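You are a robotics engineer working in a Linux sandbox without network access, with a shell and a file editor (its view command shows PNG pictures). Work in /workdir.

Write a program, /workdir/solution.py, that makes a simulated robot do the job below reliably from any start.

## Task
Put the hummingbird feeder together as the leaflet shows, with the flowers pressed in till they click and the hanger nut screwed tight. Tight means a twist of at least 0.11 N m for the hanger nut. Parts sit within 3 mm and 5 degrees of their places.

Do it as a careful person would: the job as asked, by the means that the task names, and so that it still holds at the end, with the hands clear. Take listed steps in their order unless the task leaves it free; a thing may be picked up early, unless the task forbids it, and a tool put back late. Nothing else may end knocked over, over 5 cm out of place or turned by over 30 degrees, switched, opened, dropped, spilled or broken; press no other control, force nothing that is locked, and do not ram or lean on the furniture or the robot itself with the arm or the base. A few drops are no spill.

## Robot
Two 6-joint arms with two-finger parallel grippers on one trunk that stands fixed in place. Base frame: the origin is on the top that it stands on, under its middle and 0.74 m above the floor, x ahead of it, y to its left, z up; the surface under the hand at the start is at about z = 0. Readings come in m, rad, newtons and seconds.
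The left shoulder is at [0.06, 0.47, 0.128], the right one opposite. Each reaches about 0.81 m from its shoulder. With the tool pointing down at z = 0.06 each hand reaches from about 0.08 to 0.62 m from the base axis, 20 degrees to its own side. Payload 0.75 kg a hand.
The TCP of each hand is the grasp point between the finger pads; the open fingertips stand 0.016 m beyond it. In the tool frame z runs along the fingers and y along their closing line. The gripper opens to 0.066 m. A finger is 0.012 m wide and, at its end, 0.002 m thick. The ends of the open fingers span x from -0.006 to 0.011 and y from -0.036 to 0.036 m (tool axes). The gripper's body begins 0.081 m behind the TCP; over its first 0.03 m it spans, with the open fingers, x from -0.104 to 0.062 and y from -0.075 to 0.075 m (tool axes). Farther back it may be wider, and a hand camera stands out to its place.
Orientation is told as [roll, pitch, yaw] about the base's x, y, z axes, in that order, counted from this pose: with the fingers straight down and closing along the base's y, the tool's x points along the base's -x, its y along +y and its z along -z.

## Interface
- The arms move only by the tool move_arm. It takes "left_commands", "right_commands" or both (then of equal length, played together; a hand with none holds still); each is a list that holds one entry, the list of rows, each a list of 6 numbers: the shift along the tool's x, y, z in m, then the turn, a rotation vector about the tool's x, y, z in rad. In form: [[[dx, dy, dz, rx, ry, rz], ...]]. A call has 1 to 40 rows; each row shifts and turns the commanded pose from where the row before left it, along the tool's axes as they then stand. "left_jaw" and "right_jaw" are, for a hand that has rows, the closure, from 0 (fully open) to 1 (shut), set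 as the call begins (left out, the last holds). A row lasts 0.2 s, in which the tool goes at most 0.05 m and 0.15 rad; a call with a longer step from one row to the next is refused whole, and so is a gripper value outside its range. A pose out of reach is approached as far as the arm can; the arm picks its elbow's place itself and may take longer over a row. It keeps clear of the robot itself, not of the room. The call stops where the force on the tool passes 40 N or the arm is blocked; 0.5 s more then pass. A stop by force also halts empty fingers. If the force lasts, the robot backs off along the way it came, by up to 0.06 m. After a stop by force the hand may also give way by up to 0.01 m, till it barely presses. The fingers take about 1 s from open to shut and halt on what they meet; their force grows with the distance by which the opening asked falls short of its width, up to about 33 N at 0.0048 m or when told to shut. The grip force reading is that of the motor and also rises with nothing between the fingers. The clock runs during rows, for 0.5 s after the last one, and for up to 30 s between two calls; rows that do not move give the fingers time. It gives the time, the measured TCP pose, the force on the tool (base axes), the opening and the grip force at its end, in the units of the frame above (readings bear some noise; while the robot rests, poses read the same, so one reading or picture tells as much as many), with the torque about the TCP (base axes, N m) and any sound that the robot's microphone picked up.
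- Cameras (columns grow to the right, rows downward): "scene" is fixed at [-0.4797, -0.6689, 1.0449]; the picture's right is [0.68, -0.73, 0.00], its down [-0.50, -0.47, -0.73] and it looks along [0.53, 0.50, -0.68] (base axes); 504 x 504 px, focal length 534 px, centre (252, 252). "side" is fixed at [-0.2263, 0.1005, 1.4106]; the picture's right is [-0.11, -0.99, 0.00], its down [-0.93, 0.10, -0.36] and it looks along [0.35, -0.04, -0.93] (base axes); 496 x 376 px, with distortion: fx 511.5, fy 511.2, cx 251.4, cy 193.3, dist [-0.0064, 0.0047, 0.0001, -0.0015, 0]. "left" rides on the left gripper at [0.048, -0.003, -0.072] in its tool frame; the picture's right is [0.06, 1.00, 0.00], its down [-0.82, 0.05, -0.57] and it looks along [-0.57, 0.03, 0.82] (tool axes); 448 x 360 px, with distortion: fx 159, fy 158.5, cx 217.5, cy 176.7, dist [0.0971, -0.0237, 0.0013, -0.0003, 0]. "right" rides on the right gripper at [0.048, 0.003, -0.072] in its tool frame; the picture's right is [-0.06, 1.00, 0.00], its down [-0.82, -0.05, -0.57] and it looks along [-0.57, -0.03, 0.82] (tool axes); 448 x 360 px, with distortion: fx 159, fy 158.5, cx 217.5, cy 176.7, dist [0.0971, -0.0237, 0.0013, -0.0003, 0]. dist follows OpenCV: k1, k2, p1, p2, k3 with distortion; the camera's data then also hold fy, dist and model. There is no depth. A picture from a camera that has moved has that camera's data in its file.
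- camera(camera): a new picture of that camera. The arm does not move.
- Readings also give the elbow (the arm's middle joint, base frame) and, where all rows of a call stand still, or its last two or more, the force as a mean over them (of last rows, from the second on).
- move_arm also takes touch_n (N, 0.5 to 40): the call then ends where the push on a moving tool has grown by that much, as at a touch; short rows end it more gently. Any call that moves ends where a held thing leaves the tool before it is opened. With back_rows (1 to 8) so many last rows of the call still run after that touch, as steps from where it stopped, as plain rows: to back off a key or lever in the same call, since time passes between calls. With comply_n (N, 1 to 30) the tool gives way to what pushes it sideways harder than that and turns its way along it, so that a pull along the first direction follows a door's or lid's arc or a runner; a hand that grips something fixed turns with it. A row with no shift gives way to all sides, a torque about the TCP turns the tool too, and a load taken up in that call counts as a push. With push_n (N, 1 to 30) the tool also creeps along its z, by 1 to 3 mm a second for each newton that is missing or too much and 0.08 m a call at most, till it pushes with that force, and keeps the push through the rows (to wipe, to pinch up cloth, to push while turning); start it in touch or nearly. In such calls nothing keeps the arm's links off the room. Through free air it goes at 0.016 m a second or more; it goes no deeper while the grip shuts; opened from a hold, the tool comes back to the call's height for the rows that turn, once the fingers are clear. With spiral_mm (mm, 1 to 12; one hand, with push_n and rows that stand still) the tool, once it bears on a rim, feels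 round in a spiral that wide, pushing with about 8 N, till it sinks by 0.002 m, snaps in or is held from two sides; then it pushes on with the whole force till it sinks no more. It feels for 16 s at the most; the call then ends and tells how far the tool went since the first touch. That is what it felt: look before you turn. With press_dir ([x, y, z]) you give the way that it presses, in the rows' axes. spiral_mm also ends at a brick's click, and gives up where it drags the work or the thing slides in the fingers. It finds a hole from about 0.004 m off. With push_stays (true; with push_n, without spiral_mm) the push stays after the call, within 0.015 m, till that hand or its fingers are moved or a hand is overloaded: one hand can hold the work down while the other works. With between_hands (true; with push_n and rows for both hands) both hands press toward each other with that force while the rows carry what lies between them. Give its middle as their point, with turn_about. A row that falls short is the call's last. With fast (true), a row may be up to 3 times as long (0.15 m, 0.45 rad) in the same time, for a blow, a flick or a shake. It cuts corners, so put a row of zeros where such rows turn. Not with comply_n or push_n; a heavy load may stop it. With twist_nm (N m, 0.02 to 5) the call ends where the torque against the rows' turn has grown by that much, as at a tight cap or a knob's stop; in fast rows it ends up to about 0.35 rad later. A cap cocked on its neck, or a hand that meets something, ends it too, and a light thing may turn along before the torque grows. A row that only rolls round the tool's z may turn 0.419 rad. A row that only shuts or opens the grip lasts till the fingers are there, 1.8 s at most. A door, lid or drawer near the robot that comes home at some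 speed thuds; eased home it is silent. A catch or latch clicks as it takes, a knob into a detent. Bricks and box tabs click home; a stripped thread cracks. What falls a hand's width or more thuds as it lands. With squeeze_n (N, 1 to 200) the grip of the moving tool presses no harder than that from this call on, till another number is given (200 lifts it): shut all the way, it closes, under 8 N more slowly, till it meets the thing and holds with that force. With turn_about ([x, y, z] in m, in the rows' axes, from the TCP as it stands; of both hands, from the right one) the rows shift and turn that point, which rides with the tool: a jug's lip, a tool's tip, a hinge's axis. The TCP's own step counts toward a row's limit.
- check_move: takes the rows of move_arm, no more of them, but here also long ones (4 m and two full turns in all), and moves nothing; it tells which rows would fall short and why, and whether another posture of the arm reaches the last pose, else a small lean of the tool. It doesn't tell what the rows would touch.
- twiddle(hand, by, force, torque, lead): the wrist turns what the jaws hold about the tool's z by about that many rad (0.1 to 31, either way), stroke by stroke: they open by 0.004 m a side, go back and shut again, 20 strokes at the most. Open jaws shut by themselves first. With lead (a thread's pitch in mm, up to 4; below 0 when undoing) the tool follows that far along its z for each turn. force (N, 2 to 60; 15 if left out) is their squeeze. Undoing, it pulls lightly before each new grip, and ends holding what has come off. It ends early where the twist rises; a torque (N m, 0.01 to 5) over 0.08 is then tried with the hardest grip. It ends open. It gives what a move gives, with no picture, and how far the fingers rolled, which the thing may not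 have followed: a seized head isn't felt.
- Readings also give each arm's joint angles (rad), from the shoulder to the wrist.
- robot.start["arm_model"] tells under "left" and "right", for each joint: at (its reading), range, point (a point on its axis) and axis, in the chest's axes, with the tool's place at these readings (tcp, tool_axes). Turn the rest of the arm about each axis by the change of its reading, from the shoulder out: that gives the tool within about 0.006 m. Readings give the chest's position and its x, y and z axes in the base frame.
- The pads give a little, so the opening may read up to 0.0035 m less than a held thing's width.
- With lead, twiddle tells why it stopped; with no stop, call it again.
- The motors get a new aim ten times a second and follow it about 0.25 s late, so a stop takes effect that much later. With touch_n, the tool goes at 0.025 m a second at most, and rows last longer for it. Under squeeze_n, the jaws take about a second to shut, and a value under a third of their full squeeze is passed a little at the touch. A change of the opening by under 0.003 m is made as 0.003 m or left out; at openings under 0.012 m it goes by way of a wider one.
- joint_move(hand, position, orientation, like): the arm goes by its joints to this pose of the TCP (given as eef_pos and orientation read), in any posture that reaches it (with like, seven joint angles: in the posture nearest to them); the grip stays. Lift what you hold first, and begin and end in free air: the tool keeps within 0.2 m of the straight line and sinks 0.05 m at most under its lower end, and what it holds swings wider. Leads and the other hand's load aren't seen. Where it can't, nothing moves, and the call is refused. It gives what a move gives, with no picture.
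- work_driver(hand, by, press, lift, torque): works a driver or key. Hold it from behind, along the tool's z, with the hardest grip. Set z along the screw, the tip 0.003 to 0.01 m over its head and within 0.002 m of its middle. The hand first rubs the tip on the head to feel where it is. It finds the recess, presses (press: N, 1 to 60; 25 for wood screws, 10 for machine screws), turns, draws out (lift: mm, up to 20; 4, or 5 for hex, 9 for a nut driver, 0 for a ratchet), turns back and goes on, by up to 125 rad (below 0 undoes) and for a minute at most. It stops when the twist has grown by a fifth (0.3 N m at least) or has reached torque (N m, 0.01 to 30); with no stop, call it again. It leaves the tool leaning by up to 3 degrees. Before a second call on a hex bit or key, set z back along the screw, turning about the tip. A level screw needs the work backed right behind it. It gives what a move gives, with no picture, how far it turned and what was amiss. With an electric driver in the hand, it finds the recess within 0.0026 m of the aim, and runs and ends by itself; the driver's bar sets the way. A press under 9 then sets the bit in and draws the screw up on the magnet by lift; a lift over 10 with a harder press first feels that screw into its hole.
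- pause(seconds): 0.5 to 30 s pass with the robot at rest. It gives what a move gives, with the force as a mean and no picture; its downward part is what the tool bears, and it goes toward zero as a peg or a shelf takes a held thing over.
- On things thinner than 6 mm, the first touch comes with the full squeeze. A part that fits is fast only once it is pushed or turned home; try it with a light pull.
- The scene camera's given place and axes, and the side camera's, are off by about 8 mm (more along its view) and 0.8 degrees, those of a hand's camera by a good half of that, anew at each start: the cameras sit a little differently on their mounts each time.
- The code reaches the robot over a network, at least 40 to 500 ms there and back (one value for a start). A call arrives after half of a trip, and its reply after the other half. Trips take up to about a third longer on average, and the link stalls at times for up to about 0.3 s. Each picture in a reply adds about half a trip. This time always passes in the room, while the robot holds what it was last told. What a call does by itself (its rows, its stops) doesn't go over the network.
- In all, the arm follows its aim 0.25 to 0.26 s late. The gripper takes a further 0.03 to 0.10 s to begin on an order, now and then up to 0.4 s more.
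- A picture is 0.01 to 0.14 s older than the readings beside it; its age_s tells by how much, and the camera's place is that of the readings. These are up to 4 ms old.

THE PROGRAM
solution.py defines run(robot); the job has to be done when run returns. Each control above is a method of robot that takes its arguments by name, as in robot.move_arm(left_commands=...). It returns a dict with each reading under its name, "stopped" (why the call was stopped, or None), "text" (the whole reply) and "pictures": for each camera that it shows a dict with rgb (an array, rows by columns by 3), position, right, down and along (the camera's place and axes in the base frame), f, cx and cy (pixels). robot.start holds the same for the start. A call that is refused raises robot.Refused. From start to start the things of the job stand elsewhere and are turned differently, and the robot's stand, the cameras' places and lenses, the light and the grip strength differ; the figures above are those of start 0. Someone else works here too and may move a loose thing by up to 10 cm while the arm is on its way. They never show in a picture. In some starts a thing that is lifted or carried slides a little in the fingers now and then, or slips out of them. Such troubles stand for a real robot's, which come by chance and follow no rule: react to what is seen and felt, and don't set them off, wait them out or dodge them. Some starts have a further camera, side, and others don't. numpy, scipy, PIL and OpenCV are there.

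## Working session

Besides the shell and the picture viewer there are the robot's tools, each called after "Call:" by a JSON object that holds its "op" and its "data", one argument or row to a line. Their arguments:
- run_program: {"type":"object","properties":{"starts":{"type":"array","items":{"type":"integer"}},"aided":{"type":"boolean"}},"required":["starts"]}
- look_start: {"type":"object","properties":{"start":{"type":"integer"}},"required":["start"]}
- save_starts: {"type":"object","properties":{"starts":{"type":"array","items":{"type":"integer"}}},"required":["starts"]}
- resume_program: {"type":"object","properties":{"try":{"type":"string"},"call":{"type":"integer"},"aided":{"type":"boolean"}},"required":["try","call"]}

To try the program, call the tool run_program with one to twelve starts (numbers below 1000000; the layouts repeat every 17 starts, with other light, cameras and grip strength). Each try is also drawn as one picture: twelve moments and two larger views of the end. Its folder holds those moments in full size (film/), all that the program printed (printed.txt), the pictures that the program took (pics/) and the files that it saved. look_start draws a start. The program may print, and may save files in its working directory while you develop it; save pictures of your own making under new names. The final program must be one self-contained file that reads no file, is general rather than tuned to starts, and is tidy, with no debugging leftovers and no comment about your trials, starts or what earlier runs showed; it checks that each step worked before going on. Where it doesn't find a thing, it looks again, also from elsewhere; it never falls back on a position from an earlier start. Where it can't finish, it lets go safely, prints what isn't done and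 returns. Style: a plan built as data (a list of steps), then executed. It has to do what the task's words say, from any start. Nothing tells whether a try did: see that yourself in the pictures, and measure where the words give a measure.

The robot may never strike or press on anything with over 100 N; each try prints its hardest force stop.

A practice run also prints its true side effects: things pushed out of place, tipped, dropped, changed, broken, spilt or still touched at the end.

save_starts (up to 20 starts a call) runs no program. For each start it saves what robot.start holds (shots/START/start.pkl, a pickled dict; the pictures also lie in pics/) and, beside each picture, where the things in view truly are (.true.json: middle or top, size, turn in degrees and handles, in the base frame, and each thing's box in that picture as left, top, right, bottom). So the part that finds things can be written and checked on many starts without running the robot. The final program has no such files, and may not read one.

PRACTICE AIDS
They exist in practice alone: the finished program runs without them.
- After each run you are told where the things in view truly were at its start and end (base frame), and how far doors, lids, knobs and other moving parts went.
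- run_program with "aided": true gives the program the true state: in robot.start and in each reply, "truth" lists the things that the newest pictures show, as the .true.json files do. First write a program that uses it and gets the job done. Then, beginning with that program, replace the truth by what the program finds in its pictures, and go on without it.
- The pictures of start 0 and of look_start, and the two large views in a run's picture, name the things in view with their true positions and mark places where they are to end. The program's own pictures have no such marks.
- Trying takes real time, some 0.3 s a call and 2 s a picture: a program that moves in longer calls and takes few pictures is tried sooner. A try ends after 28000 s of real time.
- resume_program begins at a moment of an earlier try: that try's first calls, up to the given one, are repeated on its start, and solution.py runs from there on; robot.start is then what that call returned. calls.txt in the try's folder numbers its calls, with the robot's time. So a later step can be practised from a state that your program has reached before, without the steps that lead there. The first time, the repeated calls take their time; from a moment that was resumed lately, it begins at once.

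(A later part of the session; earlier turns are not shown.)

```bash
cd /workdir/dev; cat src/85_job.py
```

```text
# ---------------------------------------------------------------- handling the parts

SPOTS = level_grid([-0.004] * 2, [0.0042] * 2, 0.0005).reshape(-1, 3)
WRIST_TURN, FIRST_TURN = 2.8, 1.7
TIP, EYE_FOOT = UP * TIP_Z, NUT_BODY[-1][1] * MM
TIGHT = 0.33  # N m at the wrist: the twist asked for, the wrist's own friction and a margin


def next_peck(misses):
    """The offset at which a hole is likeliest to be hit, after misses at some others."""
    def catch(spots):
        return np.exp(-(cdist(SPOTS[:, :2], spots[:, :2]) / 0.0015) ** 2)

    chance = np.exp(-(np.linalg.norm(SPOTS, axis=1) / 0.0024) ** 2) * (1 - 0.85 * catch(misses)).prod(1)
    return SPOTS[(chance @ catch(SPOTS)).argmax()]


class Job:
    """The two arms at work on the feeder."""

    def __init__(self, robot):
        self.robot, self.world = robot, World(robot.start)
        self.arms = {hand: Arm(robot, self.world, hand) for hand in HANDS}
        self.turned = 0.0  # how far the nut has been screwed on

    def other(self, arm):
        return next(a for a in self.arms.values() if a is not arm)

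    def park(self, arm):
        if np.abs(arm.q - PARKED * mirror(arm.hand)).max() > 0.1:
            arm.travel(PARKED * mirror(arm.hand))

    # Looking

    def look_round(self):
        """Finds the parts, the leaflet and the rack, and learns the arms' errors on the way."""
        world, shots = self.world, []
        for arm in self.arms.values():
            world.observe(arm.rig, self.robot.start['pictures'][arm.hand])
            arm.line(shifted(arm.tool, np.array([-0.03, 0, max(0.28 - pos(arm.tool)[2], 0.01)])), 0.03)
        for arm in self.arms.values():
            self.park(arm)
        for arm in self.arms.values():
            for q in survey_joints(arm.rig):
                arm.steer(between(arm.q, q, 0.06))
                shots.append((arm.rig, arm.snap()))
                world.observe(*shots[-1])
            arm.steer(between(arm.q, PARKED * mirror(arm.hand), 0.06))
        review(world, shots)
        if forget_drawings(world):
            review(world, shots)
        for arm in self.arms.values():
            arm.take(arm.reply)

    def views(self, point, far, count):
        """Looks at a point from several sides, one after another."""
        world, taken = self.world, []
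        options = [(arm, q) for arm in self.arms.values()
                   for q in view_joints(Space(world, arm.rig, parked=True), point, far)]
        for _ in range(min(count, len(options))):
            def cost(option):
                arm, q = option
                way = unit(pos(arm.rig.chain(q)[2] @ arm.rig.eye()) - point)
                alike = max((way @ seen for seen in taken), default=0)
                return np.linalg.norm((q - arm.q) * JOINT_LEVERS) + 4 * max(alike - 0.5, 0)

            arm, q = min(options, key=cost)
            self.look_from(arm, q)
            taken.append(unit(pos(arm.rig.camera()) - point))
            yield arm

    def look_from(self, arm, q):
        self.park(self.other(arm))
        arm.travel(q)
        arm.look()

    def search(self, thing):
        """Looks for a part, view by view: where it was, at patches of its colour, at its twins, all over the table."""
        world, visited = self.world, []
        last = [thing.place()] if thing.known else []
        twins = [twin for twin in world.all_of(TWINS.get(thing.kind)) if twin.sure and twin.holder is None]
        arms = sorted(self.arms.values(), key=lambda arm: sum(np.linalg.norm(arm.rig.shoulder - at) for at in last))
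        lookouts = [(arm, q) for arm in arms for q in survey_joints(arm.rig)]
        while lookouts:
            places = [place for place in last + world.hints[thing.kind][::-1] + [twin.place() for twin in twins]
                      if all(np.linalg.norm(place - seen) > 0.05 for seen in visited)]
            if places and len(visited) < 5:
                visited.append(places[0])
                for twin in twins:
                    if np.linalg.norm(twin.place() - places[0]) < 0.02:
                        twin.forget()
                yield from self.views(places[0], 0.24, 2 + (len(visited) == 1))
                continue
            arm, q = lookouts.pop(0)
            if Space(world, arm.rig, parked=True).clearance(q, arm.balls()) > 0.015:
                self.look_from(arm, q)
                yield arm

    def find(self, thing):
        if not thing.sure and not any(thing.sure for _ in self.search(thing)):
            raise Setback(f"the {thing.kind} isn't to be seen")

    def study(self, thing):
        """Judges from close by how a loose part lies; true if that came off."""
        for arm in self.views(thing.place(), 0.2, 2):
            self.world.recheck(arm.rig, arm.picture, thing)
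            if thing.judged_from < CLOSE:
                return True
        return False

    # Taking and letting go

    def approach(self, thing, seat):
        """Brings a hand before a part and looks at it; gives the arm, its grasp and the seat that it serves, if any."""
        if any(arm.load for arm in self.arms.values()):
            raise Setback('a hand is still full')
        target, seen_by, blind = seat, None, 0
        for _ in range(8):
            if not thing.sure:
                self.find(thing)
                target, seen_by = seat, None
            _, hand, T = best_pick(self.world, thing, seat)
            if hand:
                target = seat
            elif target is not seat:
                _, hand, T = best_pick(self.world, thing, target)
            if not hand and thing.holder is None and thing.kind != 'basin':
                if thing.judged_from > CLOSE and self.study(thing):
                    continue
                target = best_stopover(self.world, thing, seat)
                _, hand, T = best_pick(self.world, thing, target)
            if not hand:
                break
            arm = self.arms[hand]
            if arm is seen_by and arm.near(backed(T), 0.02, 0.25):
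                return arm, T, target
            self.park(self.other(arm))
            opening = widest_opening(Space(self.world, arm.rig, [thing]), thing.kind, T)
            arm.travel(arm.rig.joints_for(backed(T)), jaw=1 - opening / FULL_OPENING)
            picture = arm.look()
            if thing.kind != 'basin':
                self.world.recheck(arm.rig, picture, thing)
                blind += thing.match is None
                thing.misses = int(thing.match is None and blind < 3)
                if thing.misses:
                    arm.rig.shun()
            seen_by = arm
        self.world.question(thing)
        self.start_afresh()
        raise Setback(f"the {thing.kind} can't be got at")

    def grip(self, thing, seat):
        """Closes a hand on a part; gives the arm and the seat to go to."""
        arm, T, target = self.approach(thing, seat)
        arm.open(widest_opening(Space(self.world, arm.rig, [thing]), thing.kind, T))
        arm.line(backed(T, 0.015))
        arm.settle(backed(T, 0.015), 2 * MM, PAD, tries=6)
        arm.line(T, 0.006)
        arm.settle(T, 1.2 * MM, PAD, tries=4)
        arm.shut()
        if not arm.filled(thing.kind):
            self.let_go(arm, thing)
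            arm.look()
            raise Setback(f"the {thing.kind} wasn't gripped")
        local = inv(arm.tool) @ thing.world()
        local = shifted(local, -apply(local, UP * FITS[thing.kind].grip) * [0, 1, 0])
        jolt = spread([1.5 * MM, 1.5 * MM, 0.8 * MM], [0.02, 0.02, 0.15], rot(arm.tool).T)
        self.world.put(thing, arm.rig, arm.tool @ local, pivoted(jolt, pos(local) - PAD))
        return arm, target

    def check_hold(self, arm, thing):
        """Sees how a part sits in the fingers."""
        arm.look()
        if not arm.filled(thing.kind):
            raise Setback(f'the {thing.kind} slipped out of the fingers')

    def lift(self, arm, thing):
        """Raises a part off what it lies on, or off the rod, unless it hangs free."""
        low = Space(self.world, arm.rig).room(arm.tool, arm.balls()) < 0.022
        height = max(LIFT * low, (ROD_TOP + 0.015 - thing.floor()) * on_rod(self.world, thing))
        if height > 0:
            arm.line(shifted(arm.tool, UP * height), 0.01)
        self.check_hold(arm, thing)

    def let_go(self, arm, thing):
        arm.open(opening_for(thing.kind))
        arm.line(backed(arm.tool), 0.012)

    def put_down(self, arm, thing, frame):
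        """Lowers a part on to the table and leaves it there."""
        T = frame @ inv(thing.local)
        arm.line(shifted(T, UP * 0.008), 0.008)
        arm.settle(shifted(T, UP * 0.008), MM, PAD)
        arm.line(shifted(T, -UP * 0.003), 0.003, free=False)
        R = thing.shape.settled(rot(frame))
        self.world.put(thing, None, thing.shape.resting(thing.place(), R), table_spread(thing.shape, R, 0.003, 0.1))
        self.let_go(arm, thing)
        self.world.recheck(arm.rig, arm.look(), thing)

    # Carrying

    def best_frame(self, arm, thing, seat):
        """The best of a seat's frames for the part as it is held."""
        tools = seat.frames @ inv(thing.local)
        merit = seat.rate(Space(self.world, arm.rig, [thing]), thing.kind, tools, margin=0.3)
        q = arm.rig.joints_for(shifted(tools, UP * seat.rise))
        merit -= seat.costs + arm.rig.effort(q)
        if thing.kind == 'cover' and seat.final:
            merit[np.arange(len(merit)) % (len(SPINS) // 5) > 0] -= 2.5
        if thing.kind == 'nut' and seat.final:
            merit[q[:, 5] > WRIST_TURN - FIRST_TURN] -= 2.5
        if not np.isfinite(merit).any():
            raise Setback(f"the {thing.kind} can't be put in its place as it is held")
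        return seat.frames[merit.argmax()]

    def sight(self, arm, thing, above):
        """Looks at the feeder past the held part, from as near a pose of the tool as will do; true if it is seen."""
        rig, basin = arm.rig, self.world['basin']
        hidden = 1 - np.uint8(arm.picture.blocked)
        blank(hidden, rig.lens, apply(inv(rig.eye()) @ thing.local, thing.shape.hull))
        shifts = np.array([far * heading(spin) + UP * up for far in (0.03, 0.06, 0.1, 0.15, 0.2, 0.25)
                           for spin in SPINS[::2] for up in (-0.08, -0.04, 0.01, 0.06)])
        tools = shifted(above, shifts)
        bowl = basin.shape.hull[basin.shape.hull[:, 2] < 0.03][::3]
        uv = rig.lens.project(apply(inv(tools @ rig.eye()) @ basin.world(), bowl))
        share = (rig.lens.inside(uv, 12) * sample(hidden, uv)).mean(1)
        q = rig.joints_for(tools)
        merit = np.minimum(share, 0.8) - 2 * np.linalg.norm(shifts, axis=1) - 0.5 * rig.distaste(q)
        merit[~in_range(q, 0.05) | (Space(self.world, rig).clearance(q, arm.balls()) < 0.02)] = -np.inf
        if np.isfinite(merit).any():
            arm.travel(q[merit.argmax()])
        self.check_hold(arm, thing)
        seen = any(part.match for part in basin.with_riders(self.world) if part.big)
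        if not seen:
            rig.shun()
        return seen

    def carry(self, arm, thing, seat):
        """Brings a part over its seat, after a look at the feeder; gives the part's pose in the seat."""
        sighted, there = not seat.final, False
        for _ in range(7):
            frame = self.best_frame(arm, thing, seat_of(self.world, thing.kind) if seat.final else seat)
            above = shifted(frame, UP * seat.rise) @ inv(thing.local)
            if not sighted:
                sighted = self.sight(arm, thing, above)
            elif there and arm.near(above, 0.012, 0.15):
                return frame
            else:
                arm.travel(arm.rig.joints_for(above))
                self.check_hold(arm, thing)
                there = True
        raise Setback(f"the {thing.kind} doesn't come over its place")

    def move_feeder(self, shift):
        """Lifts the feeder a little by its rod, and shifts or turns it."""
        basin = self.world['basin']
        arm, _ = self.grip(basin, shift)
        start = basin.world()
        motions = shift.motions(pos(start), easing(max(np.linalg.norm(shift.by) / 0.008, abs(shift.spin) / 0.07)))
        lifted = shifted(arm.tool, UP * shift.rise)
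        arm.line(lifted, 0.004)
        arm.steer(arm.rig.joints_for(motions @ lifted))
        self.check_hold(arm, basin)
        self.put_down(arm, basin, basin.shape.resting(basin.place(), rot(squared(basin))))

    def bring(self, thing):
        """Brings a part over its seat on the feeder, if need be by way of the table; gives the arm."""
        for _ in range(7):
            self.find(thing)
            self.find(self.world['basin'])
            shift = best_shift(self.world, thing, EASY if thing.kind == 'flower' else 0)
            if shift:
                self.move_feeder(shift)
                continue
            arm, seat = self.grip(thing, seat_of(self.world, thing.kind))
            self.lift(arm, thing)
            seat = seat or spare_seat(self.world, thing)
            frame = self.carry(arm, thing, seat)
            if seat.final:
                return arm
            self.put_down(arm, thing, frame)
        raise Setback(f"the {thing.kind} doesn't get to the feeder")

    # Fitting

    def over_seat(self, thing, tool=None):
        """Where the mouth of a held part is, now or in a pose of the tool, from its place in the seat under it."""
        mouth, T = UP * FITS[thing.kind].mouth, thing.world() if tool is None else tool @ thing.local
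        return apply(T, mouth) - apply(seat_under(self.world, thing), mouth)

    def tool_over_seat(self, thing, offset):
        return shifted(seat_under(self.world, thing), offset) @ inv(thing.local)

    def peck(self, arm, thing, offset, depth):
        """Lowers a part gently to a depth under some offset from its seat; gives where it caught, if it did."""
        level = self.tool_over_seat(thing, offset)
        arm.line(shifted(level, UP * 0.006), 0.006)
        touch = arm.sink(level, apply(thing.local, UP * FITS[thing.kind].mouth), depth)
        if not arm.filled(thing.kind):
            raise Setback(f'the {thing.kind} slipped out of the fingers')
        return None if touch is None else self.over_seat(thing, touch)

    def enter(self, arm, thing, rim):
        """Feels a part past a rim at some height over its seat: it pecks here and there, and looks now and then."""
        misses, depth = np.zeros((0, 3)), min(0.006, rim - 0.003)
        for count in range(1, 13):
            level = max(misses[:, 2].max(), rim - 0.0025) if len(misses) else rim
            miss = self.peck(arm, thing, next_peck(misses) + UP * level, depth)
            if miss is None or self.over_seat(thing)[2] < 0.0035 or 'snap' in arm.sounds:
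                return
            misses = np.r_[misses, [miss]]
            if count % 3 == 0:
                arm.line(shifted(arm.tool, UP * 0.008), 0.006)
                before = self.over_seat(thing)
                self.check_hold(arm, thing)
                misses += self.over_seat(thing) - before
                if tilt_of(thing.world()) > 12 * DEG:
                    break
        raise Setback(f"the {thing.kind} doesn't go in")

    def descend(self, arm, thing):
        """Takes a part down into its seat, a little at a time so that it can't press hard on the way."""
        def height():
            return self.over_seat(thing)[2]

        arm.sounds = ''
        for rim in [rim for rim in rims(thing.kind) if rim < height() + 0.004] + [0.0]:
            for stop in np.arange(rim + 0.009, height() - 0.008, 0.02)[::-1]:
                arm.line(self.tool_over_seat(thing, UP * stop), 0.008, free=False)
                if height() > stop + 0.007:
                    self.enter(arm, thing, height())
            if rim:
                self.enter(arm, thing, rim)
        arm.sink(self.tool_over_seat(thing, 0), apply(thing.local, UP * FITS[thing.kind].mouth), 0.001)

    def leave(self, arm, thing, holder):
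        """Leaves a part in its seat, and looks at it there."""
        seat = seat_under(self.world, thing)
        if thing.done:
            self.world.put(thing, holder, seat, spread(0.3 * MM, [0.004, 0.004, 0.1]))
        else:
            T = pose(np.r_[pos(seat)[:2], pos(thing.world())[2]], rot(squared(thing)))
            self.world.put(thing, holder, T, spread([0.8 * MM, 0.8 * MM, 2.5 * MM], [0.02, 0.02, 0.05]))
        self.let_go(arm, thing)
        arm.look()

    def stack(self, kind):
        """Slides a part down the rod."""
        thing = self.world[kind]
        arm = self.bring(thing)
        self.descend(arm, thing)
        self.leave(arm, thing, self.world['basin'])
        thing.done = seated(thing)

    def push_home(self, arm, point, forces):
        """Presses a flower ever harder till it clicks; a slant towards the rod keeps the feeder from tipping."""
        q, at = arm.q.copy(), apply(arm.tool, point)
        inward = 1.2 * unit((self.world['cover'].place() - at) * [1, 1, 0])
        for force in forces:
            if 'snap' in arm.sounds or not arm.press(force, point, q, inward):
                break
            if np.linalg.norm((apply(arm.tool, point) - at)[:2]) > 0.004:
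                break
        arm.press(0, point)
        return 'snap' in arm.sounds

    def poke(self, flower):
        """Presses a flower that sits loose in its hole with the shut fingertips."""
        arm, T, _ = self.approach(flower, Seat(spun(flower.world()), 0.027))
        tip = min(FINGER_ENDS, key=lambda end: apply(T, end)[2])
        T = pose(apply(flower.world(), UP * flower.shape.height) - rot(T) @ tip, rot(T))
        arm.shut()
        arm.sounds = ''
        arm.line(shifted(T, UP * 0.006))
        arm.settle(shifted(T, UP * 0.006), MM, tip)
        arm.line(shifted(T, -UP * 0.004), 0.003, free=False)
        flower.done = self.push_home(arm, tip, (7, 12, 17, 22, 28))
        arm.line(backed(shifted(T, UP * 0.008)))
        arm.look()

    def plant(self):
        """Presses one more flower into the cover."""
        world, cover = self.world, self.world['cover']

        def bother(thing):
            far = np.linalg.norm(thing.place() - cover.place()) + (not thing.sure) * 0.2 if thing.known else 0.9
            return 0.3 * thing.tries + far

        flower = min((thing for thing in world.all_of('flower') if not thing.done), key=bother)
        flower.tries += 1
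        if flower.sure and seated(flower):
            return self.poke(flower)
        if flower.holder is cover:
            world.release(flower)
        arm = self.bring(flower)
        self.descend(arm, flower)
        if self.over_seat(flower)[2] > 0.005 and 'snap' not in arm.sounds:
            raise Setback("the flower isn't in its hole")
        flower.done = self.push_home(arm, pos(flower.local), (7, 10))
        self.leave(arm, flower, cover)

    def make_room(self):
        """Moves the feeder to where a hand can turn the nut from straight above."""
        self.find(self.world['basin'])
        shift = best_shift(self.world, self.world['nut'], EASY)
        if shift:
            self.move_feeder(shift)

    def sound(self, arm, nut):
        """Touches the rod's tip with the nut's face, beside the bore, to learn the nut's height in the hand."""
        rim = FITS['nut'].plug
        if self.peck(arm, nut, arm.tool[:3, 1] * 0.0065 + UP * (rim + 0.002), 0.008) is None:
            raise Setback("the rod's tip isn't where it was seen")
        nut.local = inv(arm.tool) @ shifted(nut.world(), UP * (rim - self.over_seat(nut)[2]))
        arm.line(shifted(arm.tool, UP * 0.006), 0.006)

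    def twist(self, arm, nut, most):
        """Turns the nut on by an angle, or as far as the wrist goes; gives the torque at the wrist."""
        angle = np.clip(WRIST_TURN - arm.aim[5], 0, most)
        self.turned += angle
        nut.local = shifted(nut.local, -UP * np.clip(pos(nut.local)[2] - NUT_HOME, 0, angle * PITCH / (2 * np.pi)))
        return arm.roll(angle)

    def start_thread(self, arm, nut):
        """Gives the nut a first turn as it is held, so that it can turn both ways without taking the feeder along."""
        arm.press(3, PAD)
        play = spread([0.3 * MM, 0.3 * MM, 0.5 * MM], 0.005)
        self.world.put(nut, self.world['basin'], seat_under(self.world, nut), play)
        self.turned = 0.0
        self.twist(arm, nut, FIRST_TURN)
        arm.press(0, PAD)

    def take_eye(self, arm, nut):
        """Takes the nut by its eye, the fingertips just over its body; the shutting fingers turn the eye square."""
        for aside in (0, np.pi / 2, np.pi / 4):
            arm.open(opening_for('nut'))
            arm.roll((arm.aim[5] + aside + WRIST_TURN) % np.pi - WRIST_TURN - arm.aim[5])
            arm.look()
            R = swing(axis_of(arm.tool), -UP) @ rot(arm.tool)
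            arm.settle(pose(apply(nut.world(), UP * (EYE_FOOT + 0.002)) - R @ TIP, R), MM, TIP, tries=6)
            arm.shut()
            if 0.001 < arm.rig.opening < 0.01:
                return
        raise Setback("the nut's eye wasn't gripped")

    def stroke(self, arm, nut):
        """Turns the nut as far as the wrist goes; true once it is tight. For its last turns the fingertips press on it
        hard, which closes up the stack, keeps the feeder from turning along and tells the nut's height."""
        self.take_eye(arm, nut)
        seating, tight = self.turned * PITCH / (2 * np.pi) > FITS['nut'].seat - NUT_HOME - 0.0006, False
        q = arm.q.copy()
        if not all(arm.press(force, TIP, q) for force in ((12, 24) if seating else (4,))):
            raise Setback('the push on the nut was stopped')
        while arm.aim[5] < WRIST_TURN - 0.01 and not tight:
            tight = self.twist(arm, nut, 0.08 if seating else 1.6) > TIGHT and seating and arm.roll(0) > TIGHT
        height = apply(inv(nut.frame()) @ arm.tool, TIP)[2] - EYE_FOOT
        arm.press(0, TIP)
        if tight and height > NUT_HOME + 0.004:
            raise Setback('the nut jams above its seat')
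        return tight

    def screw(self):
        """Sets the nut on the rod and screws it tight."""
        world, nut = self.world, self.world['nut']
        if nut.holder is None:
            arm = self.bring(nut)
            self.sound(arm, nut)
            self.descend(arm, nut)
            self.start_thread(arm, nut)
        else:
            arm, T, _ = self.approach(nut, seat_of(world, 'nut'))
            arm.line(shifted(T, UP * 0.015), 0.008)
        nut.done = any(self.stroke(arm, nut) for _ in range(24))
        self.let_go(arm, nut)
        arm.look()

    # Setbacks and checks

    def start_afresh(self):
        for arm in self.arms.values():
            arm.rig.shunned.clear()

    def recover(self):
        """Frees the hands after a setback: a part still held is set down, one that has slipped is taken for lost."""
        for arm in self.arms.values():
            thing = arm.load
            arm.rig.shun(1.4)
            if thing and not arm.filled(thing.kind):
                self.world.lose(thing, landings(self.world, thing))
            elif thing and thing.kind == 'basin':
                self.put_down(arm, thing, thing.shape.resting(thing.place(), rot(squared(thing))))
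            elif thing:
                self.lift(arm, thing)
                self.put_down(arm, thing, self.carry(arm, thing, spare_seat(self.world, thing)))
            if Space(self.world, arm.rig).clearance(arm.q, arm.balls()) < 0.01 or thing and thing.misses:
                arm.open(min(max(arm.rig.opening + 0.012, opening_for(thing.kind) if thing else 0), FULL_OPENING))
                arm.line(backed(arm.tool))

    def inspect(self):
        """Looks at the finished feeder from two sides, and takes the hands away."""
        list(self.views(self.world['basin'].place(), 0.26, 2))
        self.clear_hands()

    def clear_hands(self):
        for arm in self.arms.values():
            self.park(arm)

    def planted(self):
        return sum(flower.done for flower in self.world.all_of('flower'))
```

```bash
cd /workdir/dev; cat src/90_plan.py src/75_survey.py src/70_arm.py
```

```text
# ---------------------------------------------------------------- the plan

@dataclass
class Step:
    """Something to do, and a test of whether it is done; with no test, it is done once it has gone through."""
    name: str
    do: Callable
    done: Callable = None
    tries: int = 8
    needed: bool = True


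def stacking(kind, name):
    return Step(name, lambda job: job.stack(kind), lambda job: job.world[kind].done)


PLAN = [
    Step('find the parts', Job.look_round, tries=2),
    stacking('cover', 'put the cover on the basin'),
    *[Step(f'press in flower {k} of 5', Job.plant, lambda job, k=k: job.planted() >= k) for k in range(1, 6)],
    stacking('tube', 'put the tube into the collar'),
    stacking('stopper', 'put the stopper into the tube'),
    stacking('shade', 'put the rain shade on'),
    Step('move the feeder within reach from above', Job.make_room, tries=2, needed=False),
    stacking('moat', 'put the ant moat on'),
    Step('screw the hanger nut tight', Job.screw, lambda job: job.world['nut'].done),
    Step('look the feeder over', Job.inspect, tries=2, needed=False),
]


def attempt(action, *arguments):
    """Whether an action goes through without a setback; a fit that breaks down counts as one."""
    try:
        action(*arguments)
    except (Setback, ValueError) as setback:
        print(f'Setback: {setback}')
        return False
    return True


def carry_out(job, step):
    job.start_afresh()
    for _ in range(step.tries):
        through = attempt(step.do, job)
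        if not through:
            any(attempt(job.recover) for _ in range(3))
        if step.done(job) if step.done else through:
            return True
    return False


def run(robot):
    job = Job(robot)
    for k, step in enumerate(PLAN):
        if not carry_out(job, step) and step.needed:
            attempt(job.clear_hands)
            print('Not done:', '; '.join(left.name for left in PLAN[k:] if left.needed))
            return
    astray = [thing.kind for thing in job.world.things if not (thing.sure if thing.kind == 'basin' else seated(thing))]
    print(f'Not seen in place: {", ".join(astray)}' if astray else 'The feeder is put together.')
# ---------------------------------------------------------------- looking round

# Poses of the right hand (x, y, z in m; yaw, pitch, roll in degrees), mirrored for the left.
SURVEY = [(0.30, -0.10, 0.27, 25, 0, 0), (0.24, -0.13, 0.26, 150, 10, 15), (0.17, -0.27, 0.24, 185, 5, -10),
          (0.27, -0.43, 0.24, 95, 20, 25), (0.40, -0.40, 0.25, 15, 0, -20), (0.42, -0.27, 0.27, -60, 25, 20),
          (0.30, -0.22, 0.25, -95, 30, 0), (0.33, -0.24, 0.25, 40, -10, 20)]
CELL = 0.003


def survey_joints(rig):
    side = 1 if rig.hand == 'right' else -1
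    x, y, z, yaw, pitch, roll = np.array(SURVEY).T
    R = turn(2, side * yaw * DEG) @ turn(0, side * roll * DEG) @ tool_axes(0, pitch * DEG)
    return solve_joints(rig.shoulder, pose(np.c_[x, side * y, z], R))


def level_grid(low, high, step, z=0.0):
    return np.stack(np.meshgrid(*(np.arange(a, b, step) for a, b in zip(low, high)), [z], indexing='ij'), -1)[:, :, 0]


def paper(picture):
    return ramp(picture.pale, 0, 0.2)


def pale_wood(picture):
    return (paper(picture) * ramp(picture.light, -0.4, 0) + ramp(picture.light, 0.05, 0.5)) / 2


def top_view(world, views, z, likeness):
    """The points of a level plane, and how like some stuff they look where neither a part nor the robot stands."""
    P = level_grid(TABLE_LOW, TABLE_HIGH, CELL, z)
    total, weights = np.zeros((2,) + P.shape[:2])
    for camera, picture in views:
        C = apply(inv(camera), P)
        uv = picture.lens.project(C)
        weight = picture.free(uv) / (C * C).sum(-1)
        total, weights = total + weight * sample(np.float32(likeness(picture)), uv), weights + weight
    posts = [(np.zeros(3), 0.07)] + [(rig.shoulder, 0.11) for rig in world.rigs.values()]
    for place, radius in [(thing.place(), thing.shape.radius + 0.006) for thing in world.known()] + posts:
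        total[np.linalg.norm((P - place)[..., :2], axis=-1) < radius] = 0
    return P, np.float32(total / (weights + 1e-9))


def best_patch(P, pale, size, yaws, open_behind=False):
    """The pose at which a pale rectangle stands out best from what is round it, and how well it does."""
    offsets, found = level_grid([-0.252] * 2, [0.2535] * 2, CELL), []
    for yaw in yaws:
        X = offsets @ turn(2, yaw)
        beyond = np.abs(X[..., :2]) - np.array(size[:2]) / 2
        out = beyond.max(-1)
        inside, ring = out < 0, (out > 0.004) & (out < 0.022) & ~(open_behind & (X[..., 0] > 0))
        sides, ends = ring & (beyond[..., 1] < 0), ring & (beyond[..., 0] < 0)
        kernel = inside / inside.sum() - 0.75 * sides / sides.sum() - 0.25 * ends / ends.sum()
        score = cv2.filter2D(pale, -1, np.float32(kernel), borderType=cv2.BORDER_CONSTANT)
        found.append((score.max(), pose(P.reshape(-1, 3)[score.argmax()] * [1, 1, 0], turn(2, yaw))))
    return max(found, key=lambda item: item[0])


def find_fixtures(world, views):
    """Finds the leaflet by its foot and the rack by its top."""
    world.fixtures.clear()
    P, pale = top_view(world, views, 0.0, paper)
    score, T = best_patch(P, pale, (0.03, LEAFLET[1]), np.arange(-40, 41, 1.5) * DEG, open_behind=True)
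    if score > 0.15:
        world.fixtures['leaflet'] = Fixture(T @ pose([LEAFLET[0] / 2 - 0.015, 0, 0]), *LEAFLET, LEAFLET_LEAN)
    P, pale = top_view(world, views, RACK[2], pale_wood)
    pale[(np.abs(P[..., 1]) > 0.54) | (P[..., 0] > 0.62) | (P[..., 0] < 0.03)] = 0
    for fixture in world.fixtures.values():
        pale[fixture.distance(P) < 0.03] = 0
    score, T = best_patch(P, pale, RACK, np.arange(-90, 90, 2) * DEG)
    if score > 0.15:
        world.fixtures['rack'] = Fixture(T, *RACK)


def review(world, shots):
    """Goes through the pictures again with the arms' errors as they are now known, and finds the fixtures in them."""
    views = []
    for rig, data in shots:
        picture = world.observe(rig, data)
        views.append((rig.camera(), picture))
    find_fixtures(world, views)


def forget_drawings(world):
    """Forgets parts that seem to lie under the leaflet, since they are only drawn on it; true if there were any."""
    leaflet = world.fixtures.get('leaflet')
    drawings = [thing for thing in world.known() if leaflet and leaflet.distance(thing.place()) < 0.03]
    for thing in drawings:
        thing.forget()
    return bool(drawings)
# ---------------------------------------------------------------- moving an arm

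USUAL_SAG, USUAL_SLACK = np.array([[0, -11, -10, 0, 0, 0], [7, 8, 9, 4, 5, 7]]) * 1e-3
STIFFNESS, ELBOW = np.array([43, 290, 240, 10, 37, 10]), 2
CARE = np.array([1, 1, 0.6, 0.04, 0.04, 0.02])  # how much shifts and turns of the tool count against each other


class Setback(Exception):
    """A step didn't work out and may be tried again."""


class Arm:
    """Steers one arm in its joints, each of which trails its aim by a friction lag that is learnt on the way."""

    def __init__(self, robot, world, hand):
        self.robot, self.world, self.hand, self.rig = robot, world, hand, world.rigs[hand]
        self.reply, self.aim, self.synced, self.picture = robot.start, self.rig.q.copy(), False, None
        self.sag, self.slack, self.sounds = USUAL_SAG.copy(), USUAL_SLACK.copy(), ''

    @property
    def q(self):
        return self.rig.q

    @property
    def tool(self):
        return self.rig.world()

    @property
    def load(self):
        return next((thing for thing in self.world.known() if thing.holder is self.rig), None)

    def reading(self, name):
        return self.reply[f'{self.hand}_{name}']

    def take(self, reply):
        """Takes in the robot's reply; false if the arm didn't get through its rows."""
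        self.reply, self.rig.play, self.rig.q = reply, np.zeros(6), read_joints(reply, self.hand)
        self.rig.read(read_tool(reply, self.hand))
        self.rig.opening = self.reading('grip_width')
        lines = reply['text'].lower().splitlines()
        self.sounds += ' '.join(line for line in lines if 'sound' in line or 'hear' in line)
        short = 'out of reach' in reply['text']
        if short:
            self.rig.shun(1.5)
        if reply['stopped'] or short:
            self.aim, self.synced = self.q.copy(), False
            return False
        return True

    def send(self, aims, jaw=None, **options):
        """Commands the poses of these joint angles, a row each; false if the robot stopped on the way."""
        for first in range(0, len(aims), 40):
            part = aims[first:first + 40]
            T = linkage(self.rig.shoulder, np.r_[[self.aim], part])[2]
            steps = inv(T[:-1]) @ T[1:]
            options[self.hand + '_commands'] = [np.c_[pos(steps), log_rot(rot(steps))].round(9).tolist()]
            if jaw is not None:
                options[self.hand + '_jaw'] = float(np.clip(jaw, 0, 1))
            try:
                reply = self.robot.move_arm(**options)
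            except self.robot.Refused as refusal:
                raise Setback(f'a move was refused: {refusal}') from None
            self.aim = part[-1].copy()
            if not self.take(reply):
                return False
        return True

    def wait(self, rows=1, **options):
        return self.send(np.tile(self.aim, (rows, 1)), **options)

    def sync(self):
        """Makes the commanded pose known again after a stop, by commanding the present pose outright."""
        q = self.q.copy()
        T = linkage(self.rig.shoulder, q)[2]
        angles = Rotation.from_matrix(rot(T) @ TOOL_DOWN).as_euler('xyz')
        try:
            reply = self.robot.joint_move(hand=self.hand, position=pos(T).tolist(), orientation=angles.tolist(),
                                          like=np.insert(q * mirror(self.hand), 2, 0).tolist())
        except self.robot.Refused:
            return
        self.aim, self.synced = q, True
        self.take(reply)

    def steer(self, targets, lead=1.0, free=True, **options):
        """Leads the joints through these angles, with each aim ahead by the lag for the way that the joint turns.
        A move that isn't free may end on something, and teaches the lags only if it gets down to its end."""
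        lag = np.clip(self.aim - self.q, self.sag - self.slack, self.sag + self.slack)
        way, turned_at, aims = np.zeros(6), self.q.copy(), []
        for target, later in zip(targets, np.r_[targets[1:], targets[-1:]]):
            moving = np.abs(later - turned_at) > 0.0012
            way, turned_at = np.where(moving, np.sign(later - turned_at), way), np.where(moving, later, turned_at)
            aims.append(target + np.where(way != 0, self.sag + way * self.slack * lead, lag))
        done = self.send(subdivide(self.rig.shoulder, self.aim, np.array(aims)), **options)
        if done and (free or np.diff(pos(self.rig.chain(np.array([targets[-1], self.q]))[2])[:, 2]) < 0.0015):
            short = np.clip(targets[-1] - self.q, -0.012, 0.012) * (way != 0)
            self.sag = np.clip(self.sag + 0.4 * short, USUAL_SAG - 0.02, USUAL_SAG + 0.02)
            self.slack = np.clip(self.slack + 0.1 * short * way, 0.4 * USUAL_SLACK, 2 * USUAL_SLACK)
        return done

    def miss(self, goal, point=np.zeros(3)):
        """The shift and the turn that would take a point of the tool to where a goal pose has it."""
        return np.r_[apply(goal, point) - apply(self.tool, point), log_rot(rot(goal) @ rot(self.tool).T)]

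    def near(self, goal, far, angle):
        off = self.miss(goal)
        return np.linalg.norm(off[:3]) < far and np.linalg.norm(off[3:]) < angle

    def correct(self, goal, point, free=True):
        """A small step that takes a point of the tool to its place, with as little motion of the joints as will do.
        The elbow moves in jerks, so it keeps still unless it has more than a jerk to go."""
        points, axes, T = self.rig.chain(self.q)
        J = twists(axes, points - apply(T, point)) * CARE[:, None]
        step = damped(J, self.miss(goal, point) * CARE)
        if abs(step[ELBOW]) < 0.02:
            step = damped(J * (np.arange(6) != ELBOW), self.miss(goal, point) * CARE)
        if not self.steer((self.q + step)[None], lead=0.9, free=free):
            raise Setback(f'the {self.hand} hand met something')

    def settle(self, goal, within, point, tries=3):
        for _ in range(tries):
            if np.linalg.norm(self.miss(goal, point) * CARE) > within:
                self.correct(goal, point)

    def sink(self, level, point, depth):
        """Lowers a point of the tool to a depth under a level pose, in small steps that also correct its drift;
        gives the pose in which something began to bear it, if anything did."""
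        aim = height = lowest = -self.miss(level, point)[2]
        touch, least = self.tool, self.reading('force')[2]
        while height > -depth:
            aim = min(aim, height) - 0.002
            self.correct(shifted(level, UP * aim), point, free=False)
            height, force = -self.miss(level, point)[2], self.reading('force')[2]
            if height < lowest - 0.0007 and height - aim < 0.012:
                lowest, touch, least = height, self.tool, min(least, force)
            elif force > max(4.5, least + 1.5) or height - aim > 0.009:
                return touch
        return None

    def line(self, goal, step=0.012, **options):
        """Moves the tool straight to a pose, about a step a row and gently at the end."""
        T = self.tool
        spin = log_rot(rot(goal) @ rot(T).T)
        share = easing(max(np.linalg.norm(pos(goal) - pos(T)) / step, np.linalg.norm(spin) / 0.1))
        path = pose(pos(T) + share * (pos(goal) - pos(T)), exp_rot(share * spin) @ rot(T))
        targets = self.rig.joints_for(path, self.q)
        room = Space(self.world, self.rig).arm_room(np.r_[[self.q], targets])
        if room.min() < min(room[0], 0) - 0.006:
            raise Setback(f'the {self.hand} arm has no room')
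        return self.steer(targets, **options)

    def press(self, force, point, about=None, aside=0.0):
        """Has a point of the tool push down with a force, and aside with another, by the joints' stiffness about these
        or their own angles."""
        q = self.q if about is None else about
        points, axes, T = self.rig.chain(q)
        give = np.cross(axes, apply(T, point) - points) @ (aside - force * UP) / STIFFNESS
        aim = q + self.sag + give + self.slack * np.clip(give / self.slack, -1, 1)
        return self.send(subdivide(self.rig.shoulder, self.aim, np.linspace(self.aim, aim, 4)[1:]))

    def roll(self, angle):
        """Turns the last joint alone; gives the torque that this joint then bears."""
        turned = self.aim + np.eye(6)[5] * angle
        if not self.send(np.linspace(self.aim, turned, 2 + int(abs(angle) / 0.4))[1:]):
            raise Setback(f'the {self.hand} wrist was stopped')
        return -axis_of(read_tool(self.reply, self.hand)) @ self.reading('ft_torque')

    def open(self, opening=FULL_OPENING):
        for _ in range(4):
            if self.rig.opening < opening - 0.003:
                self.wait(2 + int((opening - self.rig.opening) / 0.015), jaw=1 - opening / FULL_OPENING)

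    def shut(self):
        self.wait(3 + int(self.rig.opening / 0.02), jaw=1)

    def balls(self):
        """The fingers and their load."""
        balls, load = finger_balls(self.rig.opening), self.load
        if load is None:
            return balls
        inside = filling(load.shape)
        return np.r_[balls, np.c_[apply(load.local, inside[:, :3]), inside[:, 3]]]

    def filled(self, kind):
        """Whether the fingers stand as far apart as they do on such a part."""
        return max(FITS[kind].width - 0.006, 0.001) < self.rig.opening < FITS[kind].width + 0.003

    def travel(self, q, **options):
        """Goes round all obstacles to these joint angles."""
        if not self.synced:
            self.sync()
        route = find_route(Space(self.world, self.rig), self.q, q, self.balls())
        if route is None:
            self.rig.shun(1.2, q)
            raise Setback(f'the {self.hand} arm has no free way')
        pace = 0.035 if self.load else 0.05
        for a, b in zip(route, route[1:]):
            share = easing(max(np.linalg.norm((b - a) * JOINT_LEVERS) / pace, np.abs(b - a).max() / 0.14))
            if not self.steer(a + share * (b - a), **options):
                raise Setback(f"the {self.hand} arm didn't get through: {self.reply['stopped'] or 'out of reach'}")

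    def snap(self):
        """A picture from the hand's camera, once the arm is at rest."""
        self.wait()
        data = self.robot.camera(camera=self.hand)['pictures'][self.hand]
        self.rig.note_mount(read_tool(self.reply, self.hand), told_pose(data))
        return data

    def look(self):
        self.picture = self.world.observe(self.rig, self.snap())
        return self.picture


def damped(J, wanted):
    return np.linalg.solve(J.T @ J + 1e-4 * np.eye(6), J.T @ wanted)


def easing(steps):
    """Shares of a way, about so many steps long, that slow down towards its end."""
    pace = np.r_[0.5, np.ones(int(steps)), [0.5, 0.2] if steps > 1 else []]
    return np.cumsum(pace)[:, None] / pace.sum()


def subdivide(shoulder, first, aims):
    """Puts in rows wherever a step would be longer than the robot takes."""
    aims = np.r_[[first], aims]
    T = linkage(shoulder, aims)[2]
    steps = inv(T[:-1]) @ T[1:]
    shifts, angles = np.linalg.norm(pos(steps), axis=1), np.linalg.norm(log_rot(rot(steps)), axis=1)
    counts = 1 + np.maximum(shifts / 0.046, angles / 0.138).astype(int)
    return np.concatenate([np.linspace(a, b, count + 1)[1:] for a, b, count in zip(aims, aims[1:], counts)])
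```

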